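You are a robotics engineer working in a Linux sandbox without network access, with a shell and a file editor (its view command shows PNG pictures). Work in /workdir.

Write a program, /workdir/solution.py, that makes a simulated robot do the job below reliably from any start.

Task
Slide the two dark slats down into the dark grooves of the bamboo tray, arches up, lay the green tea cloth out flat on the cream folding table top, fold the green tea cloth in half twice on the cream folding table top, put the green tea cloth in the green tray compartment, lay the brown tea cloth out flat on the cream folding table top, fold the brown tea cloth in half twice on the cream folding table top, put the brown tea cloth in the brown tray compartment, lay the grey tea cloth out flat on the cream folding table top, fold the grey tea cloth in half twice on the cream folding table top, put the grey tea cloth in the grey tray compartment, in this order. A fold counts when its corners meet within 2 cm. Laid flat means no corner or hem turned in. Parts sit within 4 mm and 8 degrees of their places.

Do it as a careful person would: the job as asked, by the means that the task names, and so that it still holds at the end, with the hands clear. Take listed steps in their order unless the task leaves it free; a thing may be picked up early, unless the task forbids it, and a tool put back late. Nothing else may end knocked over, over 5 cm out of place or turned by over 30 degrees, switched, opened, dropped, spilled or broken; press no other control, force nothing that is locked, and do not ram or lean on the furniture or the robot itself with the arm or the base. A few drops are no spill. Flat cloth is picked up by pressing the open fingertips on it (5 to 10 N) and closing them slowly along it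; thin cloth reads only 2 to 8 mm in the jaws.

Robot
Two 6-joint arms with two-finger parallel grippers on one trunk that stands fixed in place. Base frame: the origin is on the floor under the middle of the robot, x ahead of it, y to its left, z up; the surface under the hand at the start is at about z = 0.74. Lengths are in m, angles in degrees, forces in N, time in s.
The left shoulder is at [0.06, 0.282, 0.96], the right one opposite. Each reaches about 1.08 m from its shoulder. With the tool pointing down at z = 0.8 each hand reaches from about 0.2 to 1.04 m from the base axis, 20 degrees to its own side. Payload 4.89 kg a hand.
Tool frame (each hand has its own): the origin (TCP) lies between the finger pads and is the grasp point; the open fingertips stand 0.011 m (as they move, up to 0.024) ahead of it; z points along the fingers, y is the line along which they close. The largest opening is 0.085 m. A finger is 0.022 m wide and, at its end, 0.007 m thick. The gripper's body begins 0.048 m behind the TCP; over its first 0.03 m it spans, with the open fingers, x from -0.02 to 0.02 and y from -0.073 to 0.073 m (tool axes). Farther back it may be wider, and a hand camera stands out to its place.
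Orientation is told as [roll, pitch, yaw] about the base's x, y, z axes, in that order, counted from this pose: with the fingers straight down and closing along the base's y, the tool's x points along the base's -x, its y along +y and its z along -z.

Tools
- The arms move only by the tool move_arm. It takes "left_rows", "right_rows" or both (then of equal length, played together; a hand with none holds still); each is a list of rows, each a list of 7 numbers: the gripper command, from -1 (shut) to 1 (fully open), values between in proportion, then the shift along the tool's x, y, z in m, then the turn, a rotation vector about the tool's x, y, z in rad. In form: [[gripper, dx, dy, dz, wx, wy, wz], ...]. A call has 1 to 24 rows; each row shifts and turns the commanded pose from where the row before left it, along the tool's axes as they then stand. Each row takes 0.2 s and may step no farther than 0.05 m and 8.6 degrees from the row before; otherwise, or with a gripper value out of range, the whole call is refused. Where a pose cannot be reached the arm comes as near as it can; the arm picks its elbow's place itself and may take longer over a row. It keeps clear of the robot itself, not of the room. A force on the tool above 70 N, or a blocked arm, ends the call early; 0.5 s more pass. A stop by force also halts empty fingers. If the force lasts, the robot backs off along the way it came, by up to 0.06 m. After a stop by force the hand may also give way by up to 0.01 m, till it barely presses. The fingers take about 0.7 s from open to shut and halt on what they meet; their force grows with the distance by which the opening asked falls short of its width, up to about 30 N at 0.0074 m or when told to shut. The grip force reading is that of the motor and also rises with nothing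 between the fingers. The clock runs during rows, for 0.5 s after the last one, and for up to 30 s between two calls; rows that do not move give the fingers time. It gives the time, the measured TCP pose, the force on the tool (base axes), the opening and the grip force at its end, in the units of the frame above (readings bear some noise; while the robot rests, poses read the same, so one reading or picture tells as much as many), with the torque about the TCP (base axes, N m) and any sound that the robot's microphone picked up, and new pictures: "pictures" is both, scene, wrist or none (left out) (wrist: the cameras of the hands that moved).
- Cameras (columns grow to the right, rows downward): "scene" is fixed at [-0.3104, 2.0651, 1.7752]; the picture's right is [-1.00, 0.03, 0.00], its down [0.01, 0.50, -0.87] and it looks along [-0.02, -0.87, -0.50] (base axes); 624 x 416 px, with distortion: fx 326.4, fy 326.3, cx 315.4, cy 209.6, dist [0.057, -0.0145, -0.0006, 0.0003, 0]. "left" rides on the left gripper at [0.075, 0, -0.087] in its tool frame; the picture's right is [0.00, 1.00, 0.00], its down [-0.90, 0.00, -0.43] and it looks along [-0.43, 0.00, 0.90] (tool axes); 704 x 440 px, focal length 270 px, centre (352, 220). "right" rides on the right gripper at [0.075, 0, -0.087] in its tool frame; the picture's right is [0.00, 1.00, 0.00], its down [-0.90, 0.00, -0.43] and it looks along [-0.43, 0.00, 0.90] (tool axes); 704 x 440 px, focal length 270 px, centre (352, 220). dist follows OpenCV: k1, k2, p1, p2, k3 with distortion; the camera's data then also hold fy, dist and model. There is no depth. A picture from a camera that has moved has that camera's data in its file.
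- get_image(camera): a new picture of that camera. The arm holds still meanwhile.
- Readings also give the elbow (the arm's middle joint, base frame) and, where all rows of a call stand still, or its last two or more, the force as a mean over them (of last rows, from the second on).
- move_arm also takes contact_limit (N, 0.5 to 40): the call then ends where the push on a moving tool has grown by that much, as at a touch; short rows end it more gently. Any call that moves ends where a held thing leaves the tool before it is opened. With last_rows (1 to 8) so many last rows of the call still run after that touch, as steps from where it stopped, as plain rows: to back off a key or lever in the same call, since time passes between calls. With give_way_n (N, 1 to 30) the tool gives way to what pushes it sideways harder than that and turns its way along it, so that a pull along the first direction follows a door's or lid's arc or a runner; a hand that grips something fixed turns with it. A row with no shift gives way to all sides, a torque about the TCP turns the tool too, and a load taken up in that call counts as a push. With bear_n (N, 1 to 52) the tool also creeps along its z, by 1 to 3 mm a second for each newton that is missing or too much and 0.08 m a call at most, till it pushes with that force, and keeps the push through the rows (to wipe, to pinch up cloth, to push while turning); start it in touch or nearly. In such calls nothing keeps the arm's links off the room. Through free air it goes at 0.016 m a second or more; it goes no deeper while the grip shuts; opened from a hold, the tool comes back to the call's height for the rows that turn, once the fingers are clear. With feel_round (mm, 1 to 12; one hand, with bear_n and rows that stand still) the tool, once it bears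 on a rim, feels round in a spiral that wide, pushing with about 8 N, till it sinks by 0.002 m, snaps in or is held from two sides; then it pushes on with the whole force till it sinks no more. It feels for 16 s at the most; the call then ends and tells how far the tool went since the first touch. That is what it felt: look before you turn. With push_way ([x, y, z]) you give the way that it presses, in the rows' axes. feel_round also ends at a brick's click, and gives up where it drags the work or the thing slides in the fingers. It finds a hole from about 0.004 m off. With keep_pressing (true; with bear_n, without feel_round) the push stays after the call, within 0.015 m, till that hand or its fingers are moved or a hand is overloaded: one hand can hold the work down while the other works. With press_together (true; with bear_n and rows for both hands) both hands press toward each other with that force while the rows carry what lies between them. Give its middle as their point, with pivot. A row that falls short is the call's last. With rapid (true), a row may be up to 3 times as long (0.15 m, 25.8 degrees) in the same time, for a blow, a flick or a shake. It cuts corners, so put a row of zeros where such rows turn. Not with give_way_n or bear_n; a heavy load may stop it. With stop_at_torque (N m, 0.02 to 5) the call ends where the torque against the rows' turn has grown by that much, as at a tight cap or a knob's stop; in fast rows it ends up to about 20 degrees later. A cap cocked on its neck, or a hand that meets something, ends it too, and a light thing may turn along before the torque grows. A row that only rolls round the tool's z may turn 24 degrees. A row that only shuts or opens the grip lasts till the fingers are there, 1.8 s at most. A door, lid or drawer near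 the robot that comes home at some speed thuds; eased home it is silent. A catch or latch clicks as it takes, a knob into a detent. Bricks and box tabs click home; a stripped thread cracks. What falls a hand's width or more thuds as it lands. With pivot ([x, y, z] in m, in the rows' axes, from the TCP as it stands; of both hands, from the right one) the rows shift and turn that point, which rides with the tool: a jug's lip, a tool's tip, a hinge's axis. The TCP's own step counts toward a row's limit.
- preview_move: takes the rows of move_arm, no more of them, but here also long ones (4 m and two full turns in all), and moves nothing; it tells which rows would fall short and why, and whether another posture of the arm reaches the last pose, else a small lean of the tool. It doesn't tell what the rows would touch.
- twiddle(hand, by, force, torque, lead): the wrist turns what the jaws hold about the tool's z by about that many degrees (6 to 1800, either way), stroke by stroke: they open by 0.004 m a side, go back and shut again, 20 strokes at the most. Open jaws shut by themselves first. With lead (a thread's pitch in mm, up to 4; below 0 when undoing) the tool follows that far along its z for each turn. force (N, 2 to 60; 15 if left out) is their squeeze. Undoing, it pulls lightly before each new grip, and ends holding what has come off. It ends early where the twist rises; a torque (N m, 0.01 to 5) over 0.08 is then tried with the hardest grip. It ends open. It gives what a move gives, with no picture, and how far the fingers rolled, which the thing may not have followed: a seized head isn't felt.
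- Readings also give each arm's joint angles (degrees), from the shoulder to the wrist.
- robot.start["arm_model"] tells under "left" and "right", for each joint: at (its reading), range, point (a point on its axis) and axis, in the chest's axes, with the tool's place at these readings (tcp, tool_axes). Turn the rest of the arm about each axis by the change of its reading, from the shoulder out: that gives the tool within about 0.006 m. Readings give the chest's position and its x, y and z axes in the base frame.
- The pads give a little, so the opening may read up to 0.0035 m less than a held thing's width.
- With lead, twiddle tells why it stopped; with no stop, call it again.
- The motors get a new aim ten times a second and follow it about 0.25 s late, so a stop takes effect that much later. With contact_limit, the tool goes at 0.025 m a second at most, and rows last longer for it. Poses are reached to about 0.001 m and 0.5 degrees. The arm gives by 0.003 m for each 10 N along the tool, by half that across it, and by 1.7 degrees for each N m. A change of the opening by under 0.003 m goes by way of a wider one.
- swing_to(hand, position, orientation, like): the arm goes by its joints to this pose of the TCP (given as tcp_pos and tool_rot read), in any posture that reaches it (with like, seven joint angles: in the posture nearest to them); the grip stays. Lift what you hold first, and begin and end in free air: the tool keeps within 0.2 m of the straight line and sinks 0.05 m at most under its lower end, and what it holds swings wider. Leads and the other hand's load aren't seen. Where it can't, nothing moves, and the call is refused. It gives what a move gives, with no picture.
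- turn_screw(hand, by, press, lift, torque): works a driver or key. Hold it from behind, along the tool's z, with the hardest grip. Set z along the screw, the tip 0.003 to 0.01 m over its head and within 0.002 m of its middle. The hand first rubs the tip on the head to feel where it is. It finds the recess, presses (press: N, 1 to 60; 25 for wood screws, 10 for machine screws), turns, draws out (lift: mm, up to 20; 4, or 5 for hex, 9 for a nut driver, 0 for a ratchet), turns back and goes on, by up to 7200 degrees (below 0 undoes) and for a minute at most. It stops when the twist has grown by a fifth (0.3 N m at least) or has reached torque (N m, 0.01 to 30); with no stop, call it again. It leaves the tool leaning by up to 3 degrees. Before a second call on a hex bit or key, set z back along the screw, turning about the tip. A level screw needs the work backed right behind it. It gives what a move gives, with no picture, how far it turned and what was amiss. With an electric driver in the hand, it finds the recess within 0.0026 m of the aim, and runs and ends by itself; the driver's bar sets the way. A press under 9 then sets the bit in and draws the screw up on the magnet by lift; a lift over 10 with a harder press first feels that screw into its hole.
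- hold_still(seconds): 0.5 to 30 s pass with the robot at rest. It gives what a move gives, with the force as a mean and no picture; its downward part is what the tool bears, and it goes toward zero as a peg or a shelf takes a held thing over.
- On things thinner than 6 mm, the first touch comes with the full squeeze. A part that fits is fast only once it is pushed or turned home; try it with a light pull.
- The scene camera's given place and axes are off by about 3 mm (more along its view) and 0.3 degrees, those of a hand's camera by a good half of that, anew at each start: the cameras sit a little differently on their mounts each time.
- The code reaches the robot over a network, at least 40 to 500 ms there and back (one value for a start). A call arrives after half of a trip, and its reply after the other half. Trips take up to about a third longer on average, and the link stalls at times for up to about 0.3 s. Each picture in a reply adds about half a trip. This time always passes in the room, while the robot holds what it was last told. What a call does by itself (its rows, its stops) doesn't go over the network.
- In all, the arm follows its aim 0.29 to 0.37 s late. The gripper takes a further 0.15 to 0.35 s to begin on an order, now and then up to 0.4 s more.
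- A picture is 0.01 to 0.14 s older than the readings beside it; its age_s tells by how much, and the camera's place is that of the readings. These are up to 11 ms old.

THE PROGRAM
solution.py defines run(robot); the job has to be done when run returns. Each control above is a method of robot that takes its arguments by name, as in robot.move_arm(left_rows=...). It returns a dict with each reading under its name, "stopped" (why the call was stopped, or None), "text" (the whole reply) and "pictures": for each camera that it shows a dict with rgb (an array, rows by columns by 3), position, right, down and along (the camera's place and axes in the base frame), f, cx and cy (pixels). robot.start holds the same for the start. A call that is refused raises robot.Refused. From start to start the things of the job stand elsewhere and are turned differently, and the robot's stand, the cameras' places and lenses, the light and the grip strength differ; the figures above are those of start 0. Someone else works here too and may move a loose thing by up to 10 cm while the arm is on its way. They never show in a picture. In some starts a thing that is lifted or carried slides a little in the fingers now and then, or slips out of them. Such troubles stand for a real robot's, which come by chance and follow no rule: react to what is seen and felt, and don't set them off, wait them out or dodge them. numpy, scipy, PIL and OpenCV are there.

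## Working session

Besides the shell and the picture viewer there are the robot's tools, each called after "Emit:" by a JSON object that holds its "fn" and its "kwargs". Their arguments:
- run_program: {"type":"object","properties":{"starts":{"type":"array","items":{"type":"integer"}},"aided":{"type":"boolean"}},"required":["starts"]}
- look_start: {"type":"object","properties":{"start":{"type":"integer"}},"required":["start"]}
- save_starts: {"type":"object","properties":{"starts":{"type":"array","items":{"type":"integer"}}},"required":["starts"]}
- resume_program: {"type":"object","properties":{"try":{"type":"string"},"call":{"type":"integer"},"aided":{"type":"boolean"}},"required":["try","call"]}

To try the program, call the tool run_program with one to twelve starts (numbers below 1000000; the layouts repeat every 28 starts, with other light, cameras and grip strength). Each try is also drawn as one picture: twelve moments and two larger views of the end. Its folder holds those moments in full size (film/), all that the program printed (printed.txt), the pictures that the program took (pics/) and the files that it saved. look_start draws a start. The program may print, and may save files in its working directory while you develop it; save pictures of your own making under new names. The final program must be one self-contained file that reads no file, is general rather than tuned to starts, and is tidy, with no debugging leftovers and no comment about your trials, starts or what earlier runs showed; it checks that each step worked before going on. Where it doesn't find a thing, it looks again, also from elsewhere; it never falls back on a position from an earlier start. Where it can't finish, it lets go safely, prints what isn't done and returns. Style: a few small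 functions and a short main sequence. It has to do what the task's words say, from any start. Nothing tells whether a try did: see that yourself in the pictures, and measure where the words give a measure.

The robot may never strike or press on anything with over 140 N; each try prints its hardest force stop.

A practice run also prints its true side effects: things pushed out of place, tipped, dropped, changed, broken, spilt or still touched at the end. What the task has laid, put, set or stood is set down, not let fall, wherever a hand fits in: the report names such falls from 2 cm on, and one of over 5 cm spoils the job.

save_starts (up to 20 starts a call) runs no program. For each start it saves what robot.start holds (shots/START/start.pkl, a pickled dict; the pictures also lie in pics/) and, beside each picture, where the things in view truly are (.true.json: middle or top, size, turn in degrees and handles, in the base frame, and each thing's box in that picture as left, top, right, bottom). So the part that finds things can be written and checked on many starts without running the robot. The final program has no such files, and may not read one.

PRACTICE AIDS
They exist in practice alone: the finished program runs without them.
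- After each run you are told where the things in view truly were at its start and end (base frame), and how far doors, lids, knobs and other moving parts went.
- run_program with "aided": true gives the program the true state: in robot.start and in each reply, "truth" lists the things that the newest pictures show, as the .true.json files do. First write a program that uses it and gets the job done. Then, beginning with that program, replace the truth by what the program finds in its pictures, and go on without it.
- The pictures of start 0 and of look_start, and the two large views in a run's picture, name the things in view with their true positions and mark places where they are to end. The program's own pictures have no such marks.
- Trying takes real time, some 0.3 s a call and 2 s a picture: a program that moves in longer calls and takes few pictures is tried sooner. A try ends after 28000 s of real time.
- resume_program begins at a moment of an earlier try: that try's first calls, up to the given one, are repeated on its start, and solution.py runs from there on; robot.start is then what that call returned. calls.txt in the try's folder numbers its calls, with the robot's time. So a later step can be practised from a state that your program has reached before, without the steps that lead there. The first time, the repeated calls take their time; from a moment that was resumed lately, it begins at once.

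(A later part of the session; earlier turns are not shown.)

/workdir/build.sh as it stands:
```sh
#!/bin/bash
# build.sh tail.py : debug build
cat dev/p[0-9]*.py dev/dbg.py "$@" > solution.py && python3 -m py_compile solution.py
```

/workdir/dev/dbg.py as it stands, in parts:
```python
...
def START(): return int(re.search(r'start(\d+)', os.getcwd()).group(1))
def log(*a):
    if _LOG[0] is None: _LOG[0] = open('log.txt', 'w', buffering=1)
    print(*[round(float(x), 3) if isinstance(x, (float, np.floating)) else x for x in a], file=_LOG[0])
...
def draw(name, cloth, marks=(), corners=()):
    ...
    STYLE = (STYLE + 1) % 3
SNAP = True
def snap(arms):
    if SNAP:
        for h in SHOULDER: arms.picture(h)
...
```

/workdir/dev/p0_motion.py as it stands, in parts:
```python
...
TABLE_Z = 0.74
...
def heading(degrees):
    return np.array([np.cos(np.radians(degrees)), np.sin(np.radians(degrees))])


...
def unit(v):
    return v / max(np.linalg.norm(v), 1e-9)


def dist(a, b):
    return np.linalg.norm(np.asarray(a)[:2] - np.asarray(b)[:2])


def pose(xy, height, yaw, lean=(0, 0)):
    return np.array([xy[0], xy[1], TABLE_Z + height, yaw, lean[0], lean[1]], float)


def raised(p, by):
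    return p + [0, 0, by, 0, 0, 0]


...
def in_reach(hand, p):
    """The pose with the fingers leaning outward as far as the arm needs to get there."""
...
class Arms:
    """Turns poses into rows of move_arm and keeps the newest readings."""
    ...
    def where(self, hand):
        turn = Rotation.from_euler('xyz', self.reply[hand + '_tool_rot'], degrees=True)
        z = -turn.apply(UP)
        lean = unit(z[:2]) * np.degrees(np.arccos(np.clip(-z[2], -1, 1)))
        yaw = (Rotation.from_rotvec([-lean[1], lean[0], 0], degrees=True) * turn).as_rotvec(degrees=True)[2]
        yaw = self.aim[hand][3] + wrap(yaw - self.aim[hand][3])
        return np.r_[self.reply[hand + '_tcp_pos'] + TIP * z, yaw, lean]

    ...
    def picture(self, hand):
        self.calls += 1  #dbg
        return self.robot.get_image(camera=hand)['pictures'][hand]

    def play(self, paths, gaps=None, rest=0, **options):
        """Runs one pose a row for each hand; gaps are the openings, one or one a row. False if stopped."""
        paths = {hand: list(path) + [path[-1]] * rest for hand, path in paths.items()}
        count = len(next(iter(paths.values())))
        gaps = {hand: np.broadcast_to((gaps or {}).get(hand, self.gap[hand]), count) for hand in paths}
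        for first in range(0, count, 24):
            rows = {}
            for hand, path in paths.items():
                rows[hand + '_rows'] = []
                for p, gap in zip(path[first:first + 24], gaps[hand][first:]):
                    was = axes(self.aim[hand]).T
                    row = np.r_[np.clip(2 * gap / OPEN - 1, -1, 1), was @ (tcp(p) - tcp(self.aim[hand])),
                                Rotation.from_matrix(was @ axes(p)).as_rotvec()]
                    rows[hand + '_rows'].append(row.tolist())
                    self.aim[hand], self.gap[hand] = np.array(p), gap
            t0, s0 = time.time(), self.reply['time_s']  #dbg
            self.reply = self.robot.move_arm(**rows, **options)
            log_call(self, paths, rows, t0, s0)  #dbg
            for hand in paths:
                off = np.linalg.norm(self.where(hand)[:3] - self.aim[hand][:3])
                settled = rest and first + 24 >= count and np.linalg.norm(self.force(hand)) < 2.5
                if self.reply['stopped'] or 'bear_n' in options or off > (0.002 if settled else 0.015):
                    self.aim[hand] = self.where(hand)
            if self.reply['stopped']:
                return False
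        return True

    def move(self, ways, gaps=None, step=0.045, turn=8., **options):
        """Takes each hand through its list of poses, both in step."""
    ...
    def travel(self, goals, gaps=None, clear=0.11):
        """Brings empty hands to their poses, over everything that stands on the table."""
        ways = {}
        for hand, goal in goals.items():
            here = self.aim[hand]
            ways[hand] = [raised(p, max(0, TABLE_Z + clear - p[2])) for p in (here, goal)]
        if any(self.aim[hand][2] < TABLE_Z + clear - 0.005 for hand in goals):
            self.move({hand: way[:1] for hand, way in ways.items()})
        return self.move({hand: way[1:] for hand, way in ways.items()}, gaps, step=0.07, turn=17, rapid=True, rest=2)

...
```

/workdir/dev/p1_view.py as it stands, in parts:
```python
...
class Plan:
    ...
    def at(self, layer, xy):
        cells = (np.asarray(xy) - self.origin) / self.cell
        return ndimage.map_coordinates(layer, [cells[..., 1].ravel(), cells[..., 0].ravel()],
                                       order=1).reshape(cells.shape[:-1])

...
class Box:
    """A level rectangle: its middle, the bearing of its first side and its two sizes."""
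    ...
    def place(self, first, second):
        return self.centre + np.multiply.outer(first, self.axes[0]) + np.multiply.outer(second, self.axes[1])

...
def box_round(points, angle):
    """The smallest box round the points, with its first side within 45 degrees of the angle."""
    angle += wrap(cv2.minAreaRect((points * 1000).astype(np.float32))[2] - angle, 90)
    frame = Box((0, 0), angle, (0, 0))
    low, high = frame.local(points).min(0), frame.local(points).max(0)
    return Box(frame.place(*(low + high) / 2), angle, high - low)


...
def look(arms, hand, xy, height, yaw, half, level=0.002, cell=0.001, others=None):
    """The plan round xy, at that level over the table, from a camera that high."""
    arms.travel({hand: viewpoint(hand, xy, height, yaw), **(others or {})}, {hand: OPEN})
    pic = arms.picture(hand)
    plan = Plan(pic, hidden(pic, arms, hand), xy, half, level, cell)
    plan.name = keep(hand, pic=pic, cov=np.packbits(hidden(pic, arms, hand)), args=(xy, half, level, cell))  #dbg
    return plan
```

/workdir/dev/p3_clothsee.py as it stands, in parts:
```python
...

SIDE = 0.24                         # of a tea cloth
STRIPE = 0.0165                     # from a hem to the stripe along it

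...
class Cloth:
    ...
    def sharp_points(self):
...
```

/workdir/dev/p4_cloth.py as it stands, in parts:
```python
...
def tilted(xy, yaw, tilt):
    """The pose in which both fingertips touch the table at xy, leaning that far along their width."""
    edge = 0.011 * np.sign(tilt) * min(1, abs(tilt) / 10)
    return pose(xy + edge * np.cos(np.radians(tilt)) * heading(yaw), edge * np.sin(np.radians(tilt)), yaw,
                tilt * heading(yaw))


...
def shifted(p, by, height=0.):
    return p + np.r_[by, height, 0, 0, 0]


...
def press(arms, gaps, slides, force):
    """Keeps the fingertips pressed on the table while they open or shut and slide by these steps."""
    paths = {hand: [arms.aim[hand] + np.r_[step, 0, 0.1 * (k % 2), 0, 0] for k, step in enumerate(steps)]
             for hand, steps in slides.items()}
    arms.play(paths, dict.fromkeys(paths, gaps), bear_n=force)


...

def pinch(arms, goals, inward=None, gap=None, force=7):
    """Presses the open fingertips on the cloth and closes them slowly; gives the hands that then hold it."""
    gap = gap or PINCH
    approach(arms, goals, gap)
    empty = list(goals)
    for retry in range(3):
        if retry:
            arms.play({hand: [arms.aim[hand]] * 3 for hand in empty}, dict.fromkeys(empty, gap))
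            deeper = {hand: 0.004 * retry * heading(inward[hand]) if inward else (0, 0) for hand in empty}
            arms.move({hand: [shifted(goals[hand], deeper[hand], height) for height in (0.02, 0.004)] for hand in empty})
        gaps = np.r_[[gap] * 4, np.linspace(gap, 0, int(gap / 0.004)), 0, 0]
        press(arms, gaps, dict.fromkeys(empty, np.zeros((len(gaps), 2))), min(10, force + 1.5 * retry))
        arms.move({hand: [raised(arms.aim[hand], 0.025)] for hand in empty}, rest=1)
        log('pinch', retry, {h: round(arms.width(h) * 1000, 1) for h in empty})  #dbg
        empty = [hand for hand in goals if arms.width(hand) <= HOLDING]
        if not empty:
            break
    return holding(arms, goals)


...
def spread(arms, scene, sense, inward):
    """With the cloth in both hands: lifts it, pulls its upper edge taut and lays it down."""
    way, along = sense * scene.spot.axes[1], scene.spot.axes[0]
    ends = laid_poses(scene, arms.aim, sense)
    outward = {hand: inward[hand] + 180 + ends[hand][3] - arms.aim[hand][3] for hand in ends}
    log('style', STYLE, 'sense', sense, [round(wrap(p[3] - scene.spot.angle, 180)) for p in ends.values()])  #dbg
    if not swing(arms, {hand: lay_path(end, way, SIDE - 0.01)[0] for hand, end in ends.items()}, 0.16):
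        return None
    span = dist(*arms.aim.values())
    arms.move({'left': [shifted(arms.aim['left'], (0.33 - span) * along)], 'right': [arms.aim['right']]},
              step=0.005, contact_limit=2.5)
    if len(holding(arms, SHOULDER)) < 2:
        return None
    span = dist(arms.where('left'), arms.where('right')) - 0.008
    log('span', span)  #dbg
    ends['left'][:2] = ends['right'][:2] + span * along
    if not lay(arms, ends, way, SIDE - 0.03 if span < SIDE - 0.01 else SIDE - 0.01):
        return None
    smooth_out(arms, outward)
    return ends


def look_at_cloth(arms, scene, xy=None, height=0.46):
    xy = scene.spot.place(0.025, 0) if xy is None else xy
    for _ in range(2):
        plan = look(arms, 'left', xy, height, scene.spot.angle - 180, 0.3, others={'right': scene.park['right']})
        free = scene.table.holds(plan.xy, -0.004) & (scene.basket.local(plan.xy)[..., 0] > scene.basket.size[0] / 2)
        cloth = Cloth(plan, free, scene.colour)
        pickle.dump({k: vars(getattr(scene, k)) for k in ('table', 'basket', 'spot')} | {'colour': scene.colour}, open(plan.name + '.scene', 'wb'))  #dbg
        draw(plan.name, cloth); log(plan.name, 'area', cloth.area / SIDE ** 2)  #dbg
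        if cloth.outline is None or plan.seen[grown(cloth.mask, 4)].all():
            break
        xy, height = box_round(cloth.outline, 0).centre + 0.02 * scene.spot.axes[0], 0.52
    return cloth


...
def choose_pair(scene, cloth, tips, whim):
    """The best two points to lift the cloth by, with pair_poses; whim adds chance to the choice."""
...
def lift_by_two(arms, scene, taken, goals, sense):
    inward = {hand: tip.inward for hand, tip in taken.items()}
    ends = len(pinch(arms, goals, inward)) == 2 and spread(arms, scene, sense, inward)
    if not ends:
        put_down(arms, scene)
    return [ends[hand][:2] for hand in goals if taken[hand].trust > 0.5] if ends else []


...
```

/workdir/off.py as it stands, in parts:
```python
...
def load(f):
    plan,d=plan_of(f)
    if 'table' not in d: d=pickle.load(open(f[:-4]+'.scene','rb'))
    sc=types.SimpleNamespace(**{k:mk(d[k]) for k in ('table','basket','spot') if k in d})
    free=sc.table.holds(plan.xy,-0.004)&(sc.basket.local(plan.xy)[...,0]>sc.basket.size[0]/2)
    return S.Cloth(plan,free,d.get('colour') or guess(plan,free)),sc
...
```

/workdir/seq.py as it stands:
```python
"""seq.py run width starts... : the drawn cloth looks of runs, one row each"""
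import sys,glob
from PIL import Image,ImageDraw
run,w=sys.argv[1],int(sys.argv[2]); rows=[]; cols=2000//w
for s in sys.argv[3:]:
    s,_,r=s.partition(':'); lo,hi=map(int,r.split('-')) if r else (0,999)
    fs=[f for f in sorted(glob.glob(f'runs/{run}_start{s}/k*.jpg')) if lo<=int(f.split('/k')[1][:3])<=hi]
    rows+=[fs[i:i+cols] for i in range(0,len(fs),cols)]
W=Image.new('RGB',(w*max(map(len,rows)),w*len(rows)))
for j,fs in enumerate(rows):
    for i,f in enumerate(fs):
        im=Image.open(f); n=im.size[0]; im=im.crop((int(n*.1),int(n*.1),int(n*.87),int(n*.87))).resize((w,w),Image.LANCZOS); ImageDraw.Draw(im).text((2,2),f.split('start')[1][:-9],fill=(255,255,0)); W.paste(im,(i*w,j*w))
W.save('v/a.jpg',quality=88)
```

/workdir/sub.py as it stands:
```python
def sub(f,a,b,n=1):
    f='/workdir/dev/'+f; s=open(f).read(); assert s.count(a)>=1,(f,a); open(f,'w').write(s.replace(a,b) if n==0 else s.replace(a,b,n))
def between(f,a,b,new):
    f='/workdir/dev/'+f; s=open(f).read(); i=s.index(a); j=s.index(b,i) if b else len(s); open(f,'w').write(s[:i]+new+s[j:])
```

View /workdir/v/a.jpg

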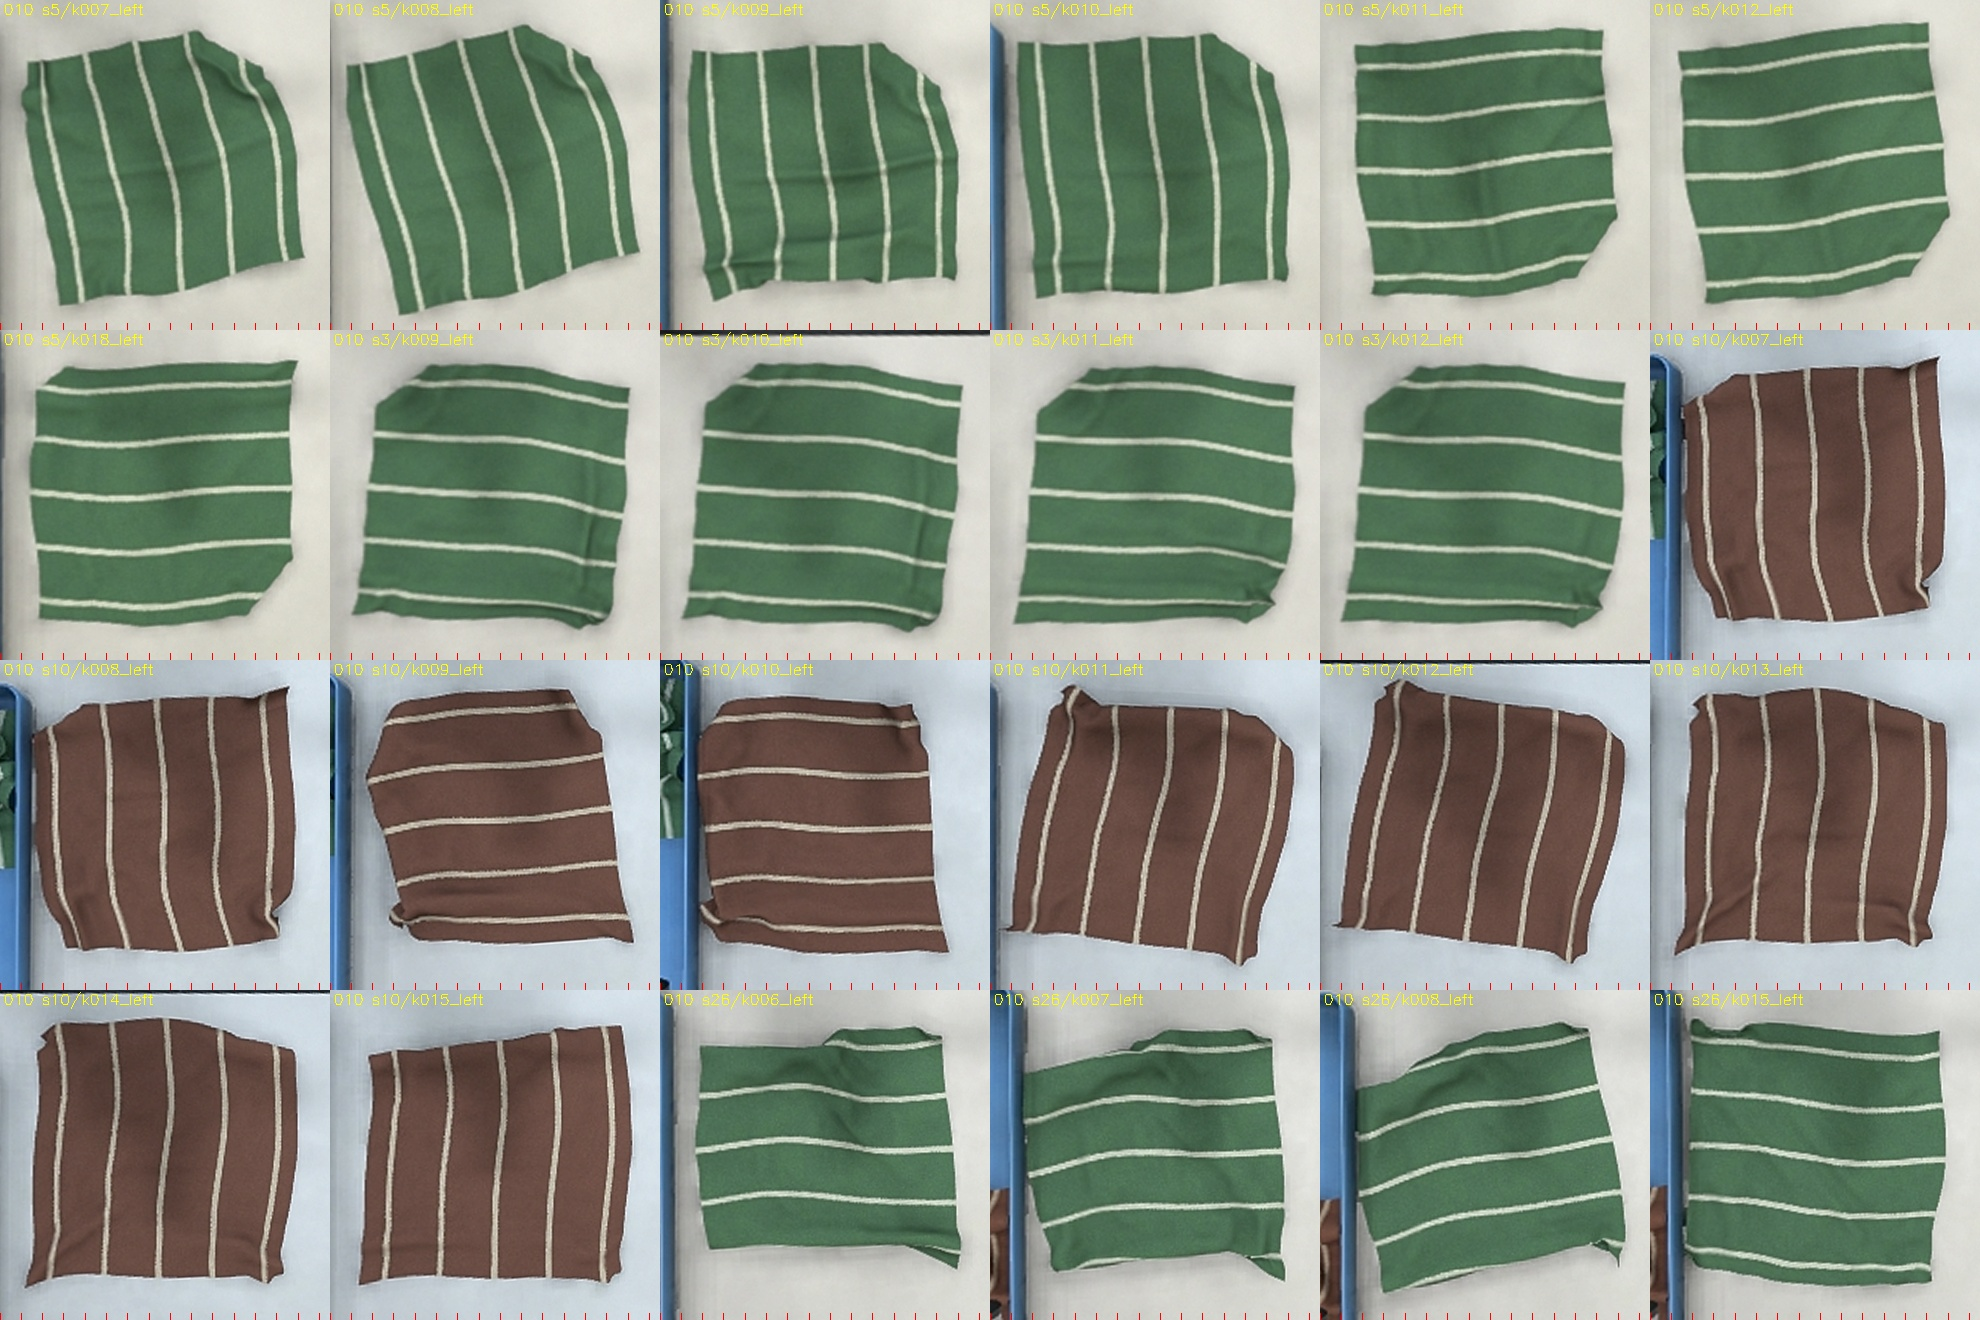

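View /workdir/v/b.jpg

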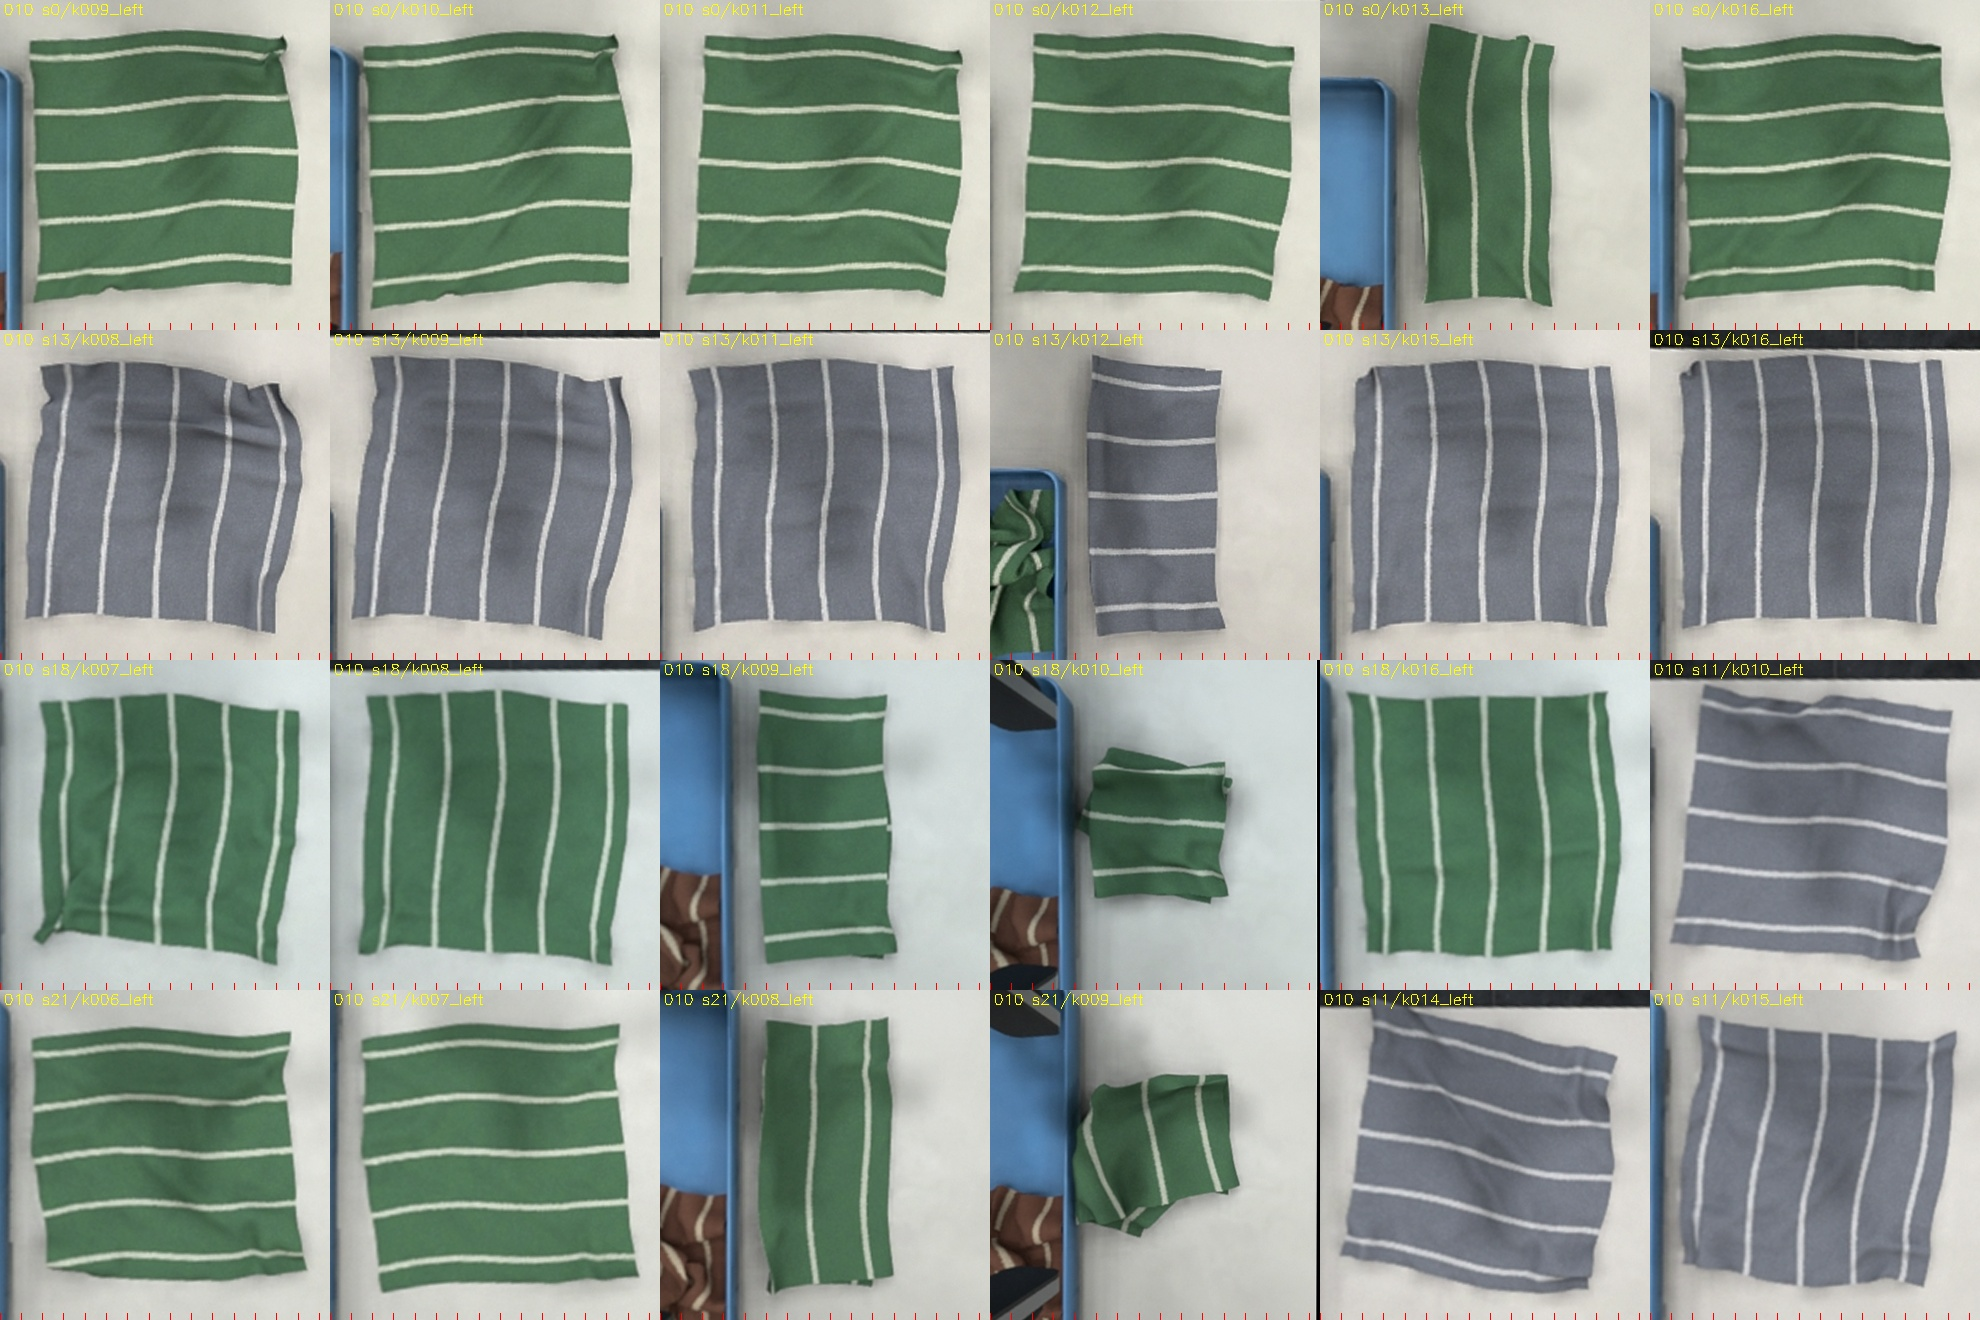

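```bash
cd /workdir
head -5 runs/010_start5/calls.txt | cut -c1-200; for s in 5 3 21 18; do echo == $s; grep -n -B1 '^k0' runs/010_start$s/log.txt | grep -v '^--' | awk '{printf "%s %s %s ", $2,$3,$1} NR%2==0{print ""}' | tr '\n' ';'; echo; done; grep -n get_image runs/010_start5/calls.txt | head -14; grep -A22 HALF runs/010_start21/log.txt; grep -A12 'style 2 sense 1.0 \[-88' runs/010_start8/log.txt
```

```text
1 1.9 s move_arm
2 4.7 s move_arm
3 4.8 s get_image
4 7.5 s move_arm
5 9.2 s move_arm
== 5
#23 t43 24- area 0.349 25:k004_left ;#35 t69 39- area 0.415 40:k005_left ;#46 t96 55- area 0.628 56:k006_left ;#58 t124 72- area 0.912 73:k007_left ;#64 t134 80- area 0.948 81:k008_left ;#75 t161 96- area 0.899 97:k009_left ;#81 t171 104- area 0.965 105:k010_left ;#97 t209 126- area 0.943 127:k011_left ;#103 t221 134- area 0.963 135:k012_left ;#119 t255 156- area 0.89 157:k013_left ;#121 t257 159- area 0.889 160:k014_left ;#133 t283 176- area 0.92 177:k015_left ;#139 t293 184- area 0.937 185:k016_left ;#151 t320 201- area 0.888 202:k017_left ;#157 t330 209- area 0.968 210:k018_left ;
== 3
#23 t49 24- area 0.333 25:k004_left ;#35 t76 39- area 0.395 40:k005_left ;#46 t106 55- area 0.493 56:k006_left ;#58 t135 72- area 0.511 73:k007_left ;#70 t168 89- area 0.653 90:k008_left ;#81 t199 105- area 0.939 106:k009_left ;#87 t211 113- area 0.964 114:k010_left ;#98 t239 129- area 0.956 130:k011_left ;#104 t250 137- area 0.974 138:k012_left ;#115 t278 153- area 0.397 154:k013_left ;#126 t307 169- area 0.668 170:k014_left ;#138 t336 186- area 0.772 187:k015_left ;
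== 21
#23 t46 24- area 0.361 25:k004_left ;#38 t87 45- area 0.712 46:k005_left ;#54 t122 67- area 0.941 68:k006_left ;#60 t134 75- area 0.991 76:k007_left ;#72 t156 88- area 0.505 89:k008_left ;#84 t177 101- area 0.297 102:k009_left ;#86 t180 104- area 0.287 105:k010_left ;#98 t208 119- area 0.448 120:k011_left ;#110 t237 134- area 0.321 135:k012_left ;#121 t267 150- area 0.442 151:k013_left ;#133 t294 167- area 0.541 168:k014_left ;#145 t323 182- area 0.367 183:k015_left ;#156 t349 198- area 0.431 199:k016_left ;
== 18
#23 t46 24- area 0.394 25:k004_left ;#35 t72 39- area 0.426 40:k005_left ;#47 t99 56- area 0.812 57:k006_left ;#58 t132 72- area 0.924 73:k007_left ;#64 t143 80- area 1.0 81:k008_left ;#76 t167 93- area 0.507 94:k009_left ;#88 t189 106- area 0.277 107:k010_left ;#90 t191 109- area 0.263 110:k011_left ;#102 t218 124- area 0.412 125:k012_left ;#114 t247 141- area 0.488 142:k013_left ;#126 t274 158- area 0.484 159:k014_left ;#138 t303 175- area 0.633 176:k015_left ;#150 t332 192- area 0.995 193:k016_left ;
3:3 4.8 s get_image
11:11 18.4 s get_image
13:13 21.4 s get_image
24:24 42.9 s get_image
36:36 69.2 s get_image
47:47 96.6 s get_image
59:59 124.2 s get_image
65:65 134.2 s get_image
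76:76 160.8 s get_image
82:82 171.2 s get_image
98:98 209.3 s get_image
104:104 220.9 s get_image
120:120 255.3 s get_image
122:122 257.3 s get_image
HALF 156.3
  #74 t159 n5 2.8/2s R 0.660 0.197 h0.067 y45 l15 e[ 2  1 -3] w35.2 L 0.702 0.245 h0.067 y-135 l21 e[-4  0 -3] w35.2
  #75 t160 n3 1.4/3s R 0.658 0.194 h0.008 y46 l15 w35.2 L 0.710 0.245 h0.009 y-134 l21 e[ 4 -1  1] w35.2
  #76 t164 n14 3.7/20s R 0.660 0.196 h0.004 y46 l15 e[ 2  0 -3] w4.4 F[1.8 0.9 8.2] L 0.709 0.243 h0.006 y-134 l21 w2.1 F[-1.5 -0.7  6.4]
  #77 t166 n2 1.8/12s R 0.659 0.196 h0.024 y45 l15 e[-1  0 -5] w1.9 L 0.709 0.243 h0.027 y-134 l21 e[ 0 -1 -4] w2.1
pinch 0 {'right': 1.9, 'left': 2.1}
  #78 t168 n4 1.6/9s R 0.659 0.195 h0.132 y45 l15 w1.9 L 0.706 0.245 h0.134 y-135 l21 w2.1
  #81 t172 n13 4.3/28s R 0.615 0.236 h0.011 y45 l15 w1.9 L 0.662 0.287 h0.011 y-135 l21 w2.1
  #82 t174 n4 1.6/10s R 0.615 0.236 h0.012 y45 l15 w35.4 L 0.663 0.287 h0.013 y-135 l21 w35.0
  #83 t175 n3 1.5/8s L 0.662 0.289 h0.111 y-135 l21 w35.0 R 0.613 0.238 h0.110 y45 l15 w35.4
  #84 t177 n6 2.3/2s L 0.657 0.199 h0.158 y-135 l10 w85.1 R 0.553 0.025 h0.131 y45 l0 w35.4
k009_left area 0.297
rect? [0.151 0.147] 51.242 0.771
  #86 t180 n5 2.6/3s L 0.712 0.256 h0.338 y-135 l10 e[2 5 0] w85.1 R 0.553 0.025 h0.131 y45 l0 w35.4
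k010_left area 0.287
flat? [0.117 0.124 0.1   0.15 ] [112.  93.  99. 101.] [0.149 0.145] 51.033
single left 1.0
  #88 t185 n6 5.2/6s L 0.718 0.242 h0.071 y-165 l0 w34.4
  #89 t187 n3 1.5/3s L 0.718 0.241 h0.003 y-165 l0 e[ 0 -3 -1] w34.4
  #90 t190 n14 3.6/19s L 0.719 0.240 h0.003 y-165 l0 e[ 1 -3 -1] w4.0 F[0.  0.3 7.5]
  #91 t192 n2 1.8/10s L 0.719 0.240 h0.025 y-165 l0 e[ 0  0 -3] w1.7
pinch 0 {'left': 1.7}
  #92 t193 n3 1.4/5s R 0.553 0.025 h0.131 y45 l0 w35.4
style 2 sense 1.0 [-88, -88]
  #65 t156 n20 5.0/35s L 0.971 0.134 h0.245 y-43 l19 e[-3  0 -6] w1.1 F[-4.9 -3.8 -0.4] R 0.852 0.011 h0.247 y-44 l8 e[ 1  0 -4] w2.4 F[4.  4.5 0.4]
  #66 t157 n24 1.6/7s L 0.974 0.134 h0.245 y-43 l20 e[-86 -86  -6] w1.1 F[-4.  -3.2  0. ] R 0.854 0.013 h0.247 y-44 l9 e[ 3  1 -4] w2.4 F[ 2.6  3.8 -0.1] STOP row 3 (right hand): the force on the tool changed by as much as was asked; the commanded 
  #67 t159 n8 1.5/8s L 0.916 0.244 h0.243 y-75 l14 e[ 114 -199   -7] w0.0 STOP row 4 (left hand): the held thing left the tool; the commanded pose is now the measured o
  #68 t160 n2 1.5/7s R 0.853 0.010 h0.299 y-44 l13 e[-1 -3 -1] w2.4
  #69 t164 n20 3.6/15s R 0.762 0.226 h0.313 y53 l28 e[  56 -137   -9] w2.4 ROOM -0.016
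  #70 t165 n24 1.1/4s R 0.762 0.226 h0.313 y53 l28 e[-67 152 282] w2.4 ROOM -0.016
```

```bash
cd /workdir; python3 - <<'E'
from sub import *
sub('p3_clothsee.py',"SIDE = 0.24  ","SIDE = 0.245 ")
sub('p3_clothsee.py',"STRIPE = 0.0165","STRIPE = 0.0175")
sub('p0_motion.py',"""            for hand in paths:
                off = np.linalg.norm(self.where(hand)[:3] - self.aim[hand][:3])
                settled = rest and first + 24 >= count and np.linalg.norm(self.force(hand)) < 2.5
                if self.reply['stopped'] or 'bear_n' in options or off > (0.002 if settled else 0.015):
                    self.aim[hand] = self.where(hand)
            if self.reply['stopped']:
                return False""","""            off = {hand: np.linalg.norm(self.where(hand)[:3] - self.aim[hand][:3]) for hand in paths}
            failed = self.reply['stopped'] or (max(off.values()) > 0.02 and 'bear_n' not in options)
            for hand in paths:
                settled = rest and first + 24 >= count and np.linalg.norm(self.force(hand)) < 2.5
                if failed or 'bear_n' in options or (settled and off[hand] > 0.002):
                    self.aim[hand] = self.where(hand)
            if failed:
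                return False""")
sub('p0_motion.py',"""        if any(self.aim[hand][2] < TABLE_Z + clear - 0.005 for hand in goals):
            self.move({hand: way[:1] for hand, way in ways.items()})
        return self.move({hand: way[1:] for hand, way in ways.items()}, gaps, step=0.07, turn=17, rapid=True, rest=2)""",
"""        for _ in range(2):
            if any(self.aim[hand][2] < TABLE_Z + clear - 0.005 for hand in goals):
                self.move({hand: way[:1] for hand, way in ways.items()})
            if self.move({hand: way[1:] for hand, way in ways.items()}, gaps, step=0.07, turn=17, rapid=True, rest=2):
                return True
        return False""")
sub('p4_cloth.py',"""        press(arms, gaps, dict.fromkeys(empty, np.zeros((len(gaps), 2))), min(10, force + 1.5 * retry))
""","""        closed = (gap - np.r_[gap, gap, gaps[:-2]]) / 2
        press(arms, gaps, {hand: np.outer(closed, give(goals, hand)) for hand in empty}, min(10, force + 1.5 * retry))
""")
sub('p4_cloth.py',"def pinch(arms","""def give(goals, hand):
    \"\"\"The way in which a closing hand yields towards the other one, so that the cloth between them isn't stretched.\"\"\"
    line = unit(np.mean([p[:2] for p in goals.values()], 0) - goals[hand][:2])
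    return line * abs(line @ heading(goals[hand][3] + 90))


def pinch(arms""")
sub('p4_cloth.py',"deeper = {hand: 0.004 * retry * heading(inward[hand]) if inward else (0, 0) for hand in empty}","deeper = {hand: 0.004 * retry * heading(inward[hand]) if inward else (0, 0) for hand in empty}")
sub('p4_cloth.py',"    span = dist(arms.where('left'), arms.where('right')) - 0.008\n","    span = dist(arms.where('left'), arms.where('right')) - 0.008\n    if SHAKE: SHAKE(arms, span, along, way)  #dbg\n")
sub('dbg.py',"SNAP = True","SHAKE = None\nSNAP = True")
E
cat > dev/e8.py <<'E'


import glob, types
def old_scene(run):
    d = pickle.load(open(sorted(glob.glob(f'/workdir/runs/{run}_start{START()}/k*.scene'))[0], 'rb'))
    sc = types.SimpleNamespace(colour=d['colour'], **{k: Box(d[k]['centre'], d[k]['angle'], d[k]['size']) for k in ('table', 'basket', 'spot')})
    sc.park = {'left': pose(sc.spot.place(0.17, 0.17), 0.25, -135), 'right': pose(sc.spot.place(-0.3, -0.05), 0.13, 45)}
    return sc

def shake(arms, span, along, way):
    base = {'right': arms.aim['right'].copy(), 'left': arms.aim['left'].copy()}
    base['left'][:2] = base['right'][:2] + (span - 0.012) * along
    snap(arms)
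    steps = [(0, .02), (0.05, .03), (0.1, .04), (0, .03), (0, .03), (0.1, .04), (0.1, .04), (0, .03), (0, .03), (0, 0), (0, 0), (0, 0)]
    arms.play({h: [in_reach(h, shifted(p, a * way, b)) for a, b in steps] for h, p in base.items()}, rapid=True)
    snap(arms)

def relay(A, sc, c, flip=False):
    global STYLE
    STYLE = 2
    taken, goals, sense = choose_pair(sc, c, c.sharp_points(), 0)
    draw(c.plan.name, c, list(goals.values()))
    lift_by_two(A, sc, taken, goals, -sense if flip else sense)
    return look_at_cloth(A, sc)

def tuck(A, sc):
    global SHAKE
    c = look_at_cloth(A, sc)
    SHAKE = shake
    c = relay(A, sc, c)
    SHAKE = None
    c = relay(A, sc, c, True)
    B = box_round(c.outline, 45)
    look(A, 'left', B.centre, 0.3, -135, 0.2)

def strips(A, sc):
    V = [(0, .035, 7, .016, 0.), (0, .035, 10, .016, -.06), (0, .045, 7, .016, .06), (21, .035, 7, .016, 0), (0, .035, 4, .016, -.06), (0, .035, 7, .007, .06), (0, .025, 7, .016, 0), (0, .035, 7, .03, -.06)]
    for k, (tilt, gap, force, inset, v) in enumerate(V):
        if k % 3 == 0: c = look_at_cloth(A, sc, sc.spot.place(-0.05, 0), 0.38)
        box = box_round(c.outline, 45)
        row = box.place(np.arange(-0.1, 0.1, 0.001), v); row = row[c.plan.at(c.depth, row) > inset]
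        g = tilted(row[-1], box.angle - 180, tilt); log('V', V[k])
        pinch(A, {'left': g}, None, gap, force)
        A.move({'left': [raised(g, 0.045)]}); A.picture('left')
        A.move({'left': [raised(g, 0.004)]}, step=0.02)
        gaps = np.r_[0, 0, np.linspace(0, gap + 0.004, 6)[1:], [gap + 0.004] * 2]
        press(A, gaps, {'left': np.zeros((len(gaps), 2))}, 2.5)
    look_at_cloth(A, sc, sc.spot.place(-0.05, 0), 0.38)

def run(robot):
    A = Arms(robot); sc = old_scene('010')
    log(time.ctime())
    {5: tuck, 3: tuck, 21: strips, 18: strips}[START()](A, sc)
    log(time.ctime())
E
./build.sh dev/e8.py; sed -n '73p' runs/010_start21/calls.txt; sed -n '104p' runs/010_start5/calls.txt
```

```text
73 156.5 s get_image
104 220.9 s get_image
```

Emit:
{"fn": "resume_program", "kwargs": {"try": "runs/010_start5", "call": 104, "aided": true}}

```text
start 5: the program crashed; ended at 231 s after 4 calls; force stops 1, the hardest at 81 N; side effects: none; picture: runs/011_start5/film.png
truly, at the start (base frame, m): bamboo tray middle [0.683, -0.207, 0.756], turned -135.0 degrees; dark slat middle [0.442, 0.061, 0.761], turned -137.0 degrees; dark slat middle [0.482, 0.01, 0.765], turned -135.0 degrees; green tea cloth middle [0.715, 0.19, 0.758]; cream folding table top top [1.028, 0.188, 0.74], turned -135.0 degrees; green tray compartment top [0.566, -0.091, 0.747], turned -135.0 degrees; brown tea cloth middle [0.825, 0.055, 0.758]; brown tray compartment top [0.683, -0.207, 0.747], turned -135.0 degrees; grey tea cloth middle [0.936, -0.073, 0.761]; grey tray compartment top [0.8, -0.323, 0.747], turned -135.0 degrees; narrow basket middle [0.824, 0.061, 0.757], turned -140.0 degrees
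truly, at the end (base frame, m): bamboo tray middle [0.683, -0.207, 0.756], turned -135.0 degrees; dark slat middle [0.442, 0.061, 0.761], turned -137.0 degrees; dark slat middle [0.482, 0.01, 0.765], turned -135.0 degrees; green tea cloth middle [0.985, 0.366, 0.749]; cream folding table top top [1.028, 0.188, 0.74], turned -135.0 degrees; green tray compartment top [0.566, -0.091, 0.747], turned -135.0 degrees; brown tea cloth middle [0.752, -0.019, 0.758]; brown tray compartment top [0.683, -0.207, 0.747], turned -135.0 degrees; grey tea cloth middle [0.876, -0.134, 0.761]; narrow basket middle [0.75, -0.013, 0.757], turned -134.0 degrees
Traceback (most recent call last):
  File "solution.py", line 977, in run
    {5: tuck, 3: tuck, 21: strips, 18: strips}[START()](A, sc)
    ~~~~~~~~~~~~~~~~~~~~~~~~~~~~~~~~~~~~~~~~~~~~~~~~~~~^^^^^^^
  File "solution.py", line 954, in tuck
    c = relay(A, sc, c)
  File "solution.py", line 945, in relay
    taken, goals, sense = choose_pair(sc, c, c.sharp_points(), 0)
    ^^^^^^^^^^^^^^^^^^^
TypeError: cannot unpack non-iterable NoneType object
```

Emit:
{"fn": "resume_program", "kwargs": {"try": "runs/010_start21", "call": 73, "aided": true}}

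```text
start 21: the program crashed; ended at 268 s after 68 calls; force stops 0; side effects: tc green is still touched; picture: runs/012_start21/film.png
truly, at the start (base frame, m): bamboo tray middle [0.591, -0.176, 0.756], turned -135.0 degrees; dark slat middle [0.348, 0.074, 0.765], turned -135.0 degrees; dark slat middle [0.392, 0.016, 0.761], turned -139.0 degrees; green tea cloth middle [0.629, 0.249, 0.758]; cream folding table top top [0.922, 0.223, 0.74], turned -135.0 degrees; green tray compartment top [0.474, -0.06, 0.747], turned -135.0 degrees; brown tea cloth middle [0.728, 0.105, 0.758]; brown tray compartment top [0.591, -0.176, 0.747], turned -135.0 degrees; grey tea cloth middle [0.827, -0.031, 0.761]; grey tray compartment top [0.708, -0.292, 0.747], turned -135.0 degrees; narrow basket middle [0.727, 0.111, 0.757], turned -145.0 degrees
truly, at the end (base frame, m): bamboo tray middle [0.591, -0.176, 0.756], turned -135.0 degrees; dark slat middle [0.348, 0.074, 0.765], turned -135.0 degrees; dark slat middle [0.392, 0.016, 0.761], turned -139.0 degrees; green tea cloth middle [0.775, 0.162, 0.748]; cream folding table top top [0.922, 0.223, 0.74], turned -135.0 degrees; green tray compartment top [0.474, -0.06, 0.747], turned -135.0 degrees; brown tea cloth middle [0.647, 0.023, 0.758]; brown tray compartment top [0.591, -0.176, 0.747], turned -135.0 degrees; grey tea cloth middle [0.769, -0.094, 0.761]; narrow basket middle [0.645, 0.029, 0.757], turned -135.0 degrees
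Traceback (most recent call last):
  File "solution.py", line 977, in run
    {5: tuck, 3: tuck, 21: strips, 18: strips}[START()](A, sc)
    ~~~~~~~~~~~~~~~~~~~~~~~~~~~~~~~~~~~~~~~~~~~~~~~~~~~^^^^^^^
  File "solution.py", line 966, in strips
    g = tilted(row[-1], box.angle - 180, tilt); log('V', V[k])
               ~~~^^^^
IndexError: index -1 is out of bounds for axis 0 with size 0
```

```bash
cd /workdir; cat runs/011_start5/log.txt; grep -v '^  #' runs/012_start21/log.txt; head -12 runs/012_start21/log.txt; tail -1 runs/012_start21/log.txt;  python3 seq.py 012 330 21; ls runs/012_start21/pics | tr '\n' ' '
```

```text
Mon Dec 21 21:44:57 2026
  #1 t228 n7 2.2/2s L 0.811 0.214 h0.337 y-135 l10 e[ 0  3 -1] w85.1 R 0.655 -0.016 h0.133 y45 l0 e[ 0 -1  3] w0.1
k001_left area 0.295
  #3 t230 n4 2.6/3s L 0.873 0.321 h0.398 y-135 l10 w85.1 R 0.655 -0.013 h0.130 y45 l0 w0.1
k002_left area 0.401
Mon Dec 21 21:53:32 2026
k001_left area 0.29
V (0, 0.035, 7, 0.016, 0.0)
pinch 0 {'left': 2.8}
V (0, 0.035, 10, 0.016, -0.06)
pinch 0 {'left': 4.9}
V (0, 0.045, 7, 0.016, 0.06)
pinch 0 {'left': 2.6}
k002_left area 0.332
V (21, 0.035, 7, 0.016, 0)
pinch 0 {'left': 3.6}
V (0, 0.035, 4, 0.016, -0.06)
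pinch 0 {'left': 4.4}
V (0, 0.035, 7, 0.007, 0.06)
pinch 0 {'left': 2.0}
k003_left area 0.338
V (0, 0.025, 7, 0.016, 0)
pinch 0 {'left': 2.2}
Mon Dec 21 21:53:32 2026
  #1 t157 n3 1.6/1s L 0.656 0.199 h0.258 y-135 l10 w85.5 R 0.554 0.024 h0.130 y45 l0 w35.4
k001_left area 0.29
V (0, 0.035, 7, 0.016, 0.0)
  #3 t160 n6 3.0/3s L 0.809 0.196 h0.070 y-150 l0 w35.5
  #4 t161 n3 1.5/3s L 0.809 0.195 h0.004 y-150 l0 w35.5
  #5 t165 n14 3.7/12s L 0.810 0.194 h0.002 y-150 l0 w2.8 F[1.3 0.3 6.4]
  #6 t166 n2 1.2/5s L 0.810 0.194 h0.023 y-150 l0 e[ 0  0 -4] w2.8
pinch 0 {'left': 2.8}
  #7 t167 n1 1.0/4s L 0.810 0.197 h0.045 y-149 l0 w2.8
  #9 t169 n3 1.8/5s L 0.808 0.196 h0.004 y-149 l0 w2.8
  #10 t172 n9 2.6/10s L 0.809 0.196 h0.003 y-149 l0 w38.8
  #68 t268 n9 2.6/7s L 0.809 0.173 h0.002 y-161 l0 w29.1 F[-0.4 -0.7  2.2]
095_left.json 095_left.png 097_left.json 097_left.png 104_left.json 104_left.png 115_left.json 115_left.png 125_left.json 125_left.png 131_left.json 131_left.png 138_left.json 138_left.png 148_left.json 148_left.png 158_left.json 158_left.png 163_left.json 163_left.png 170_left.json 170_left.png 
```

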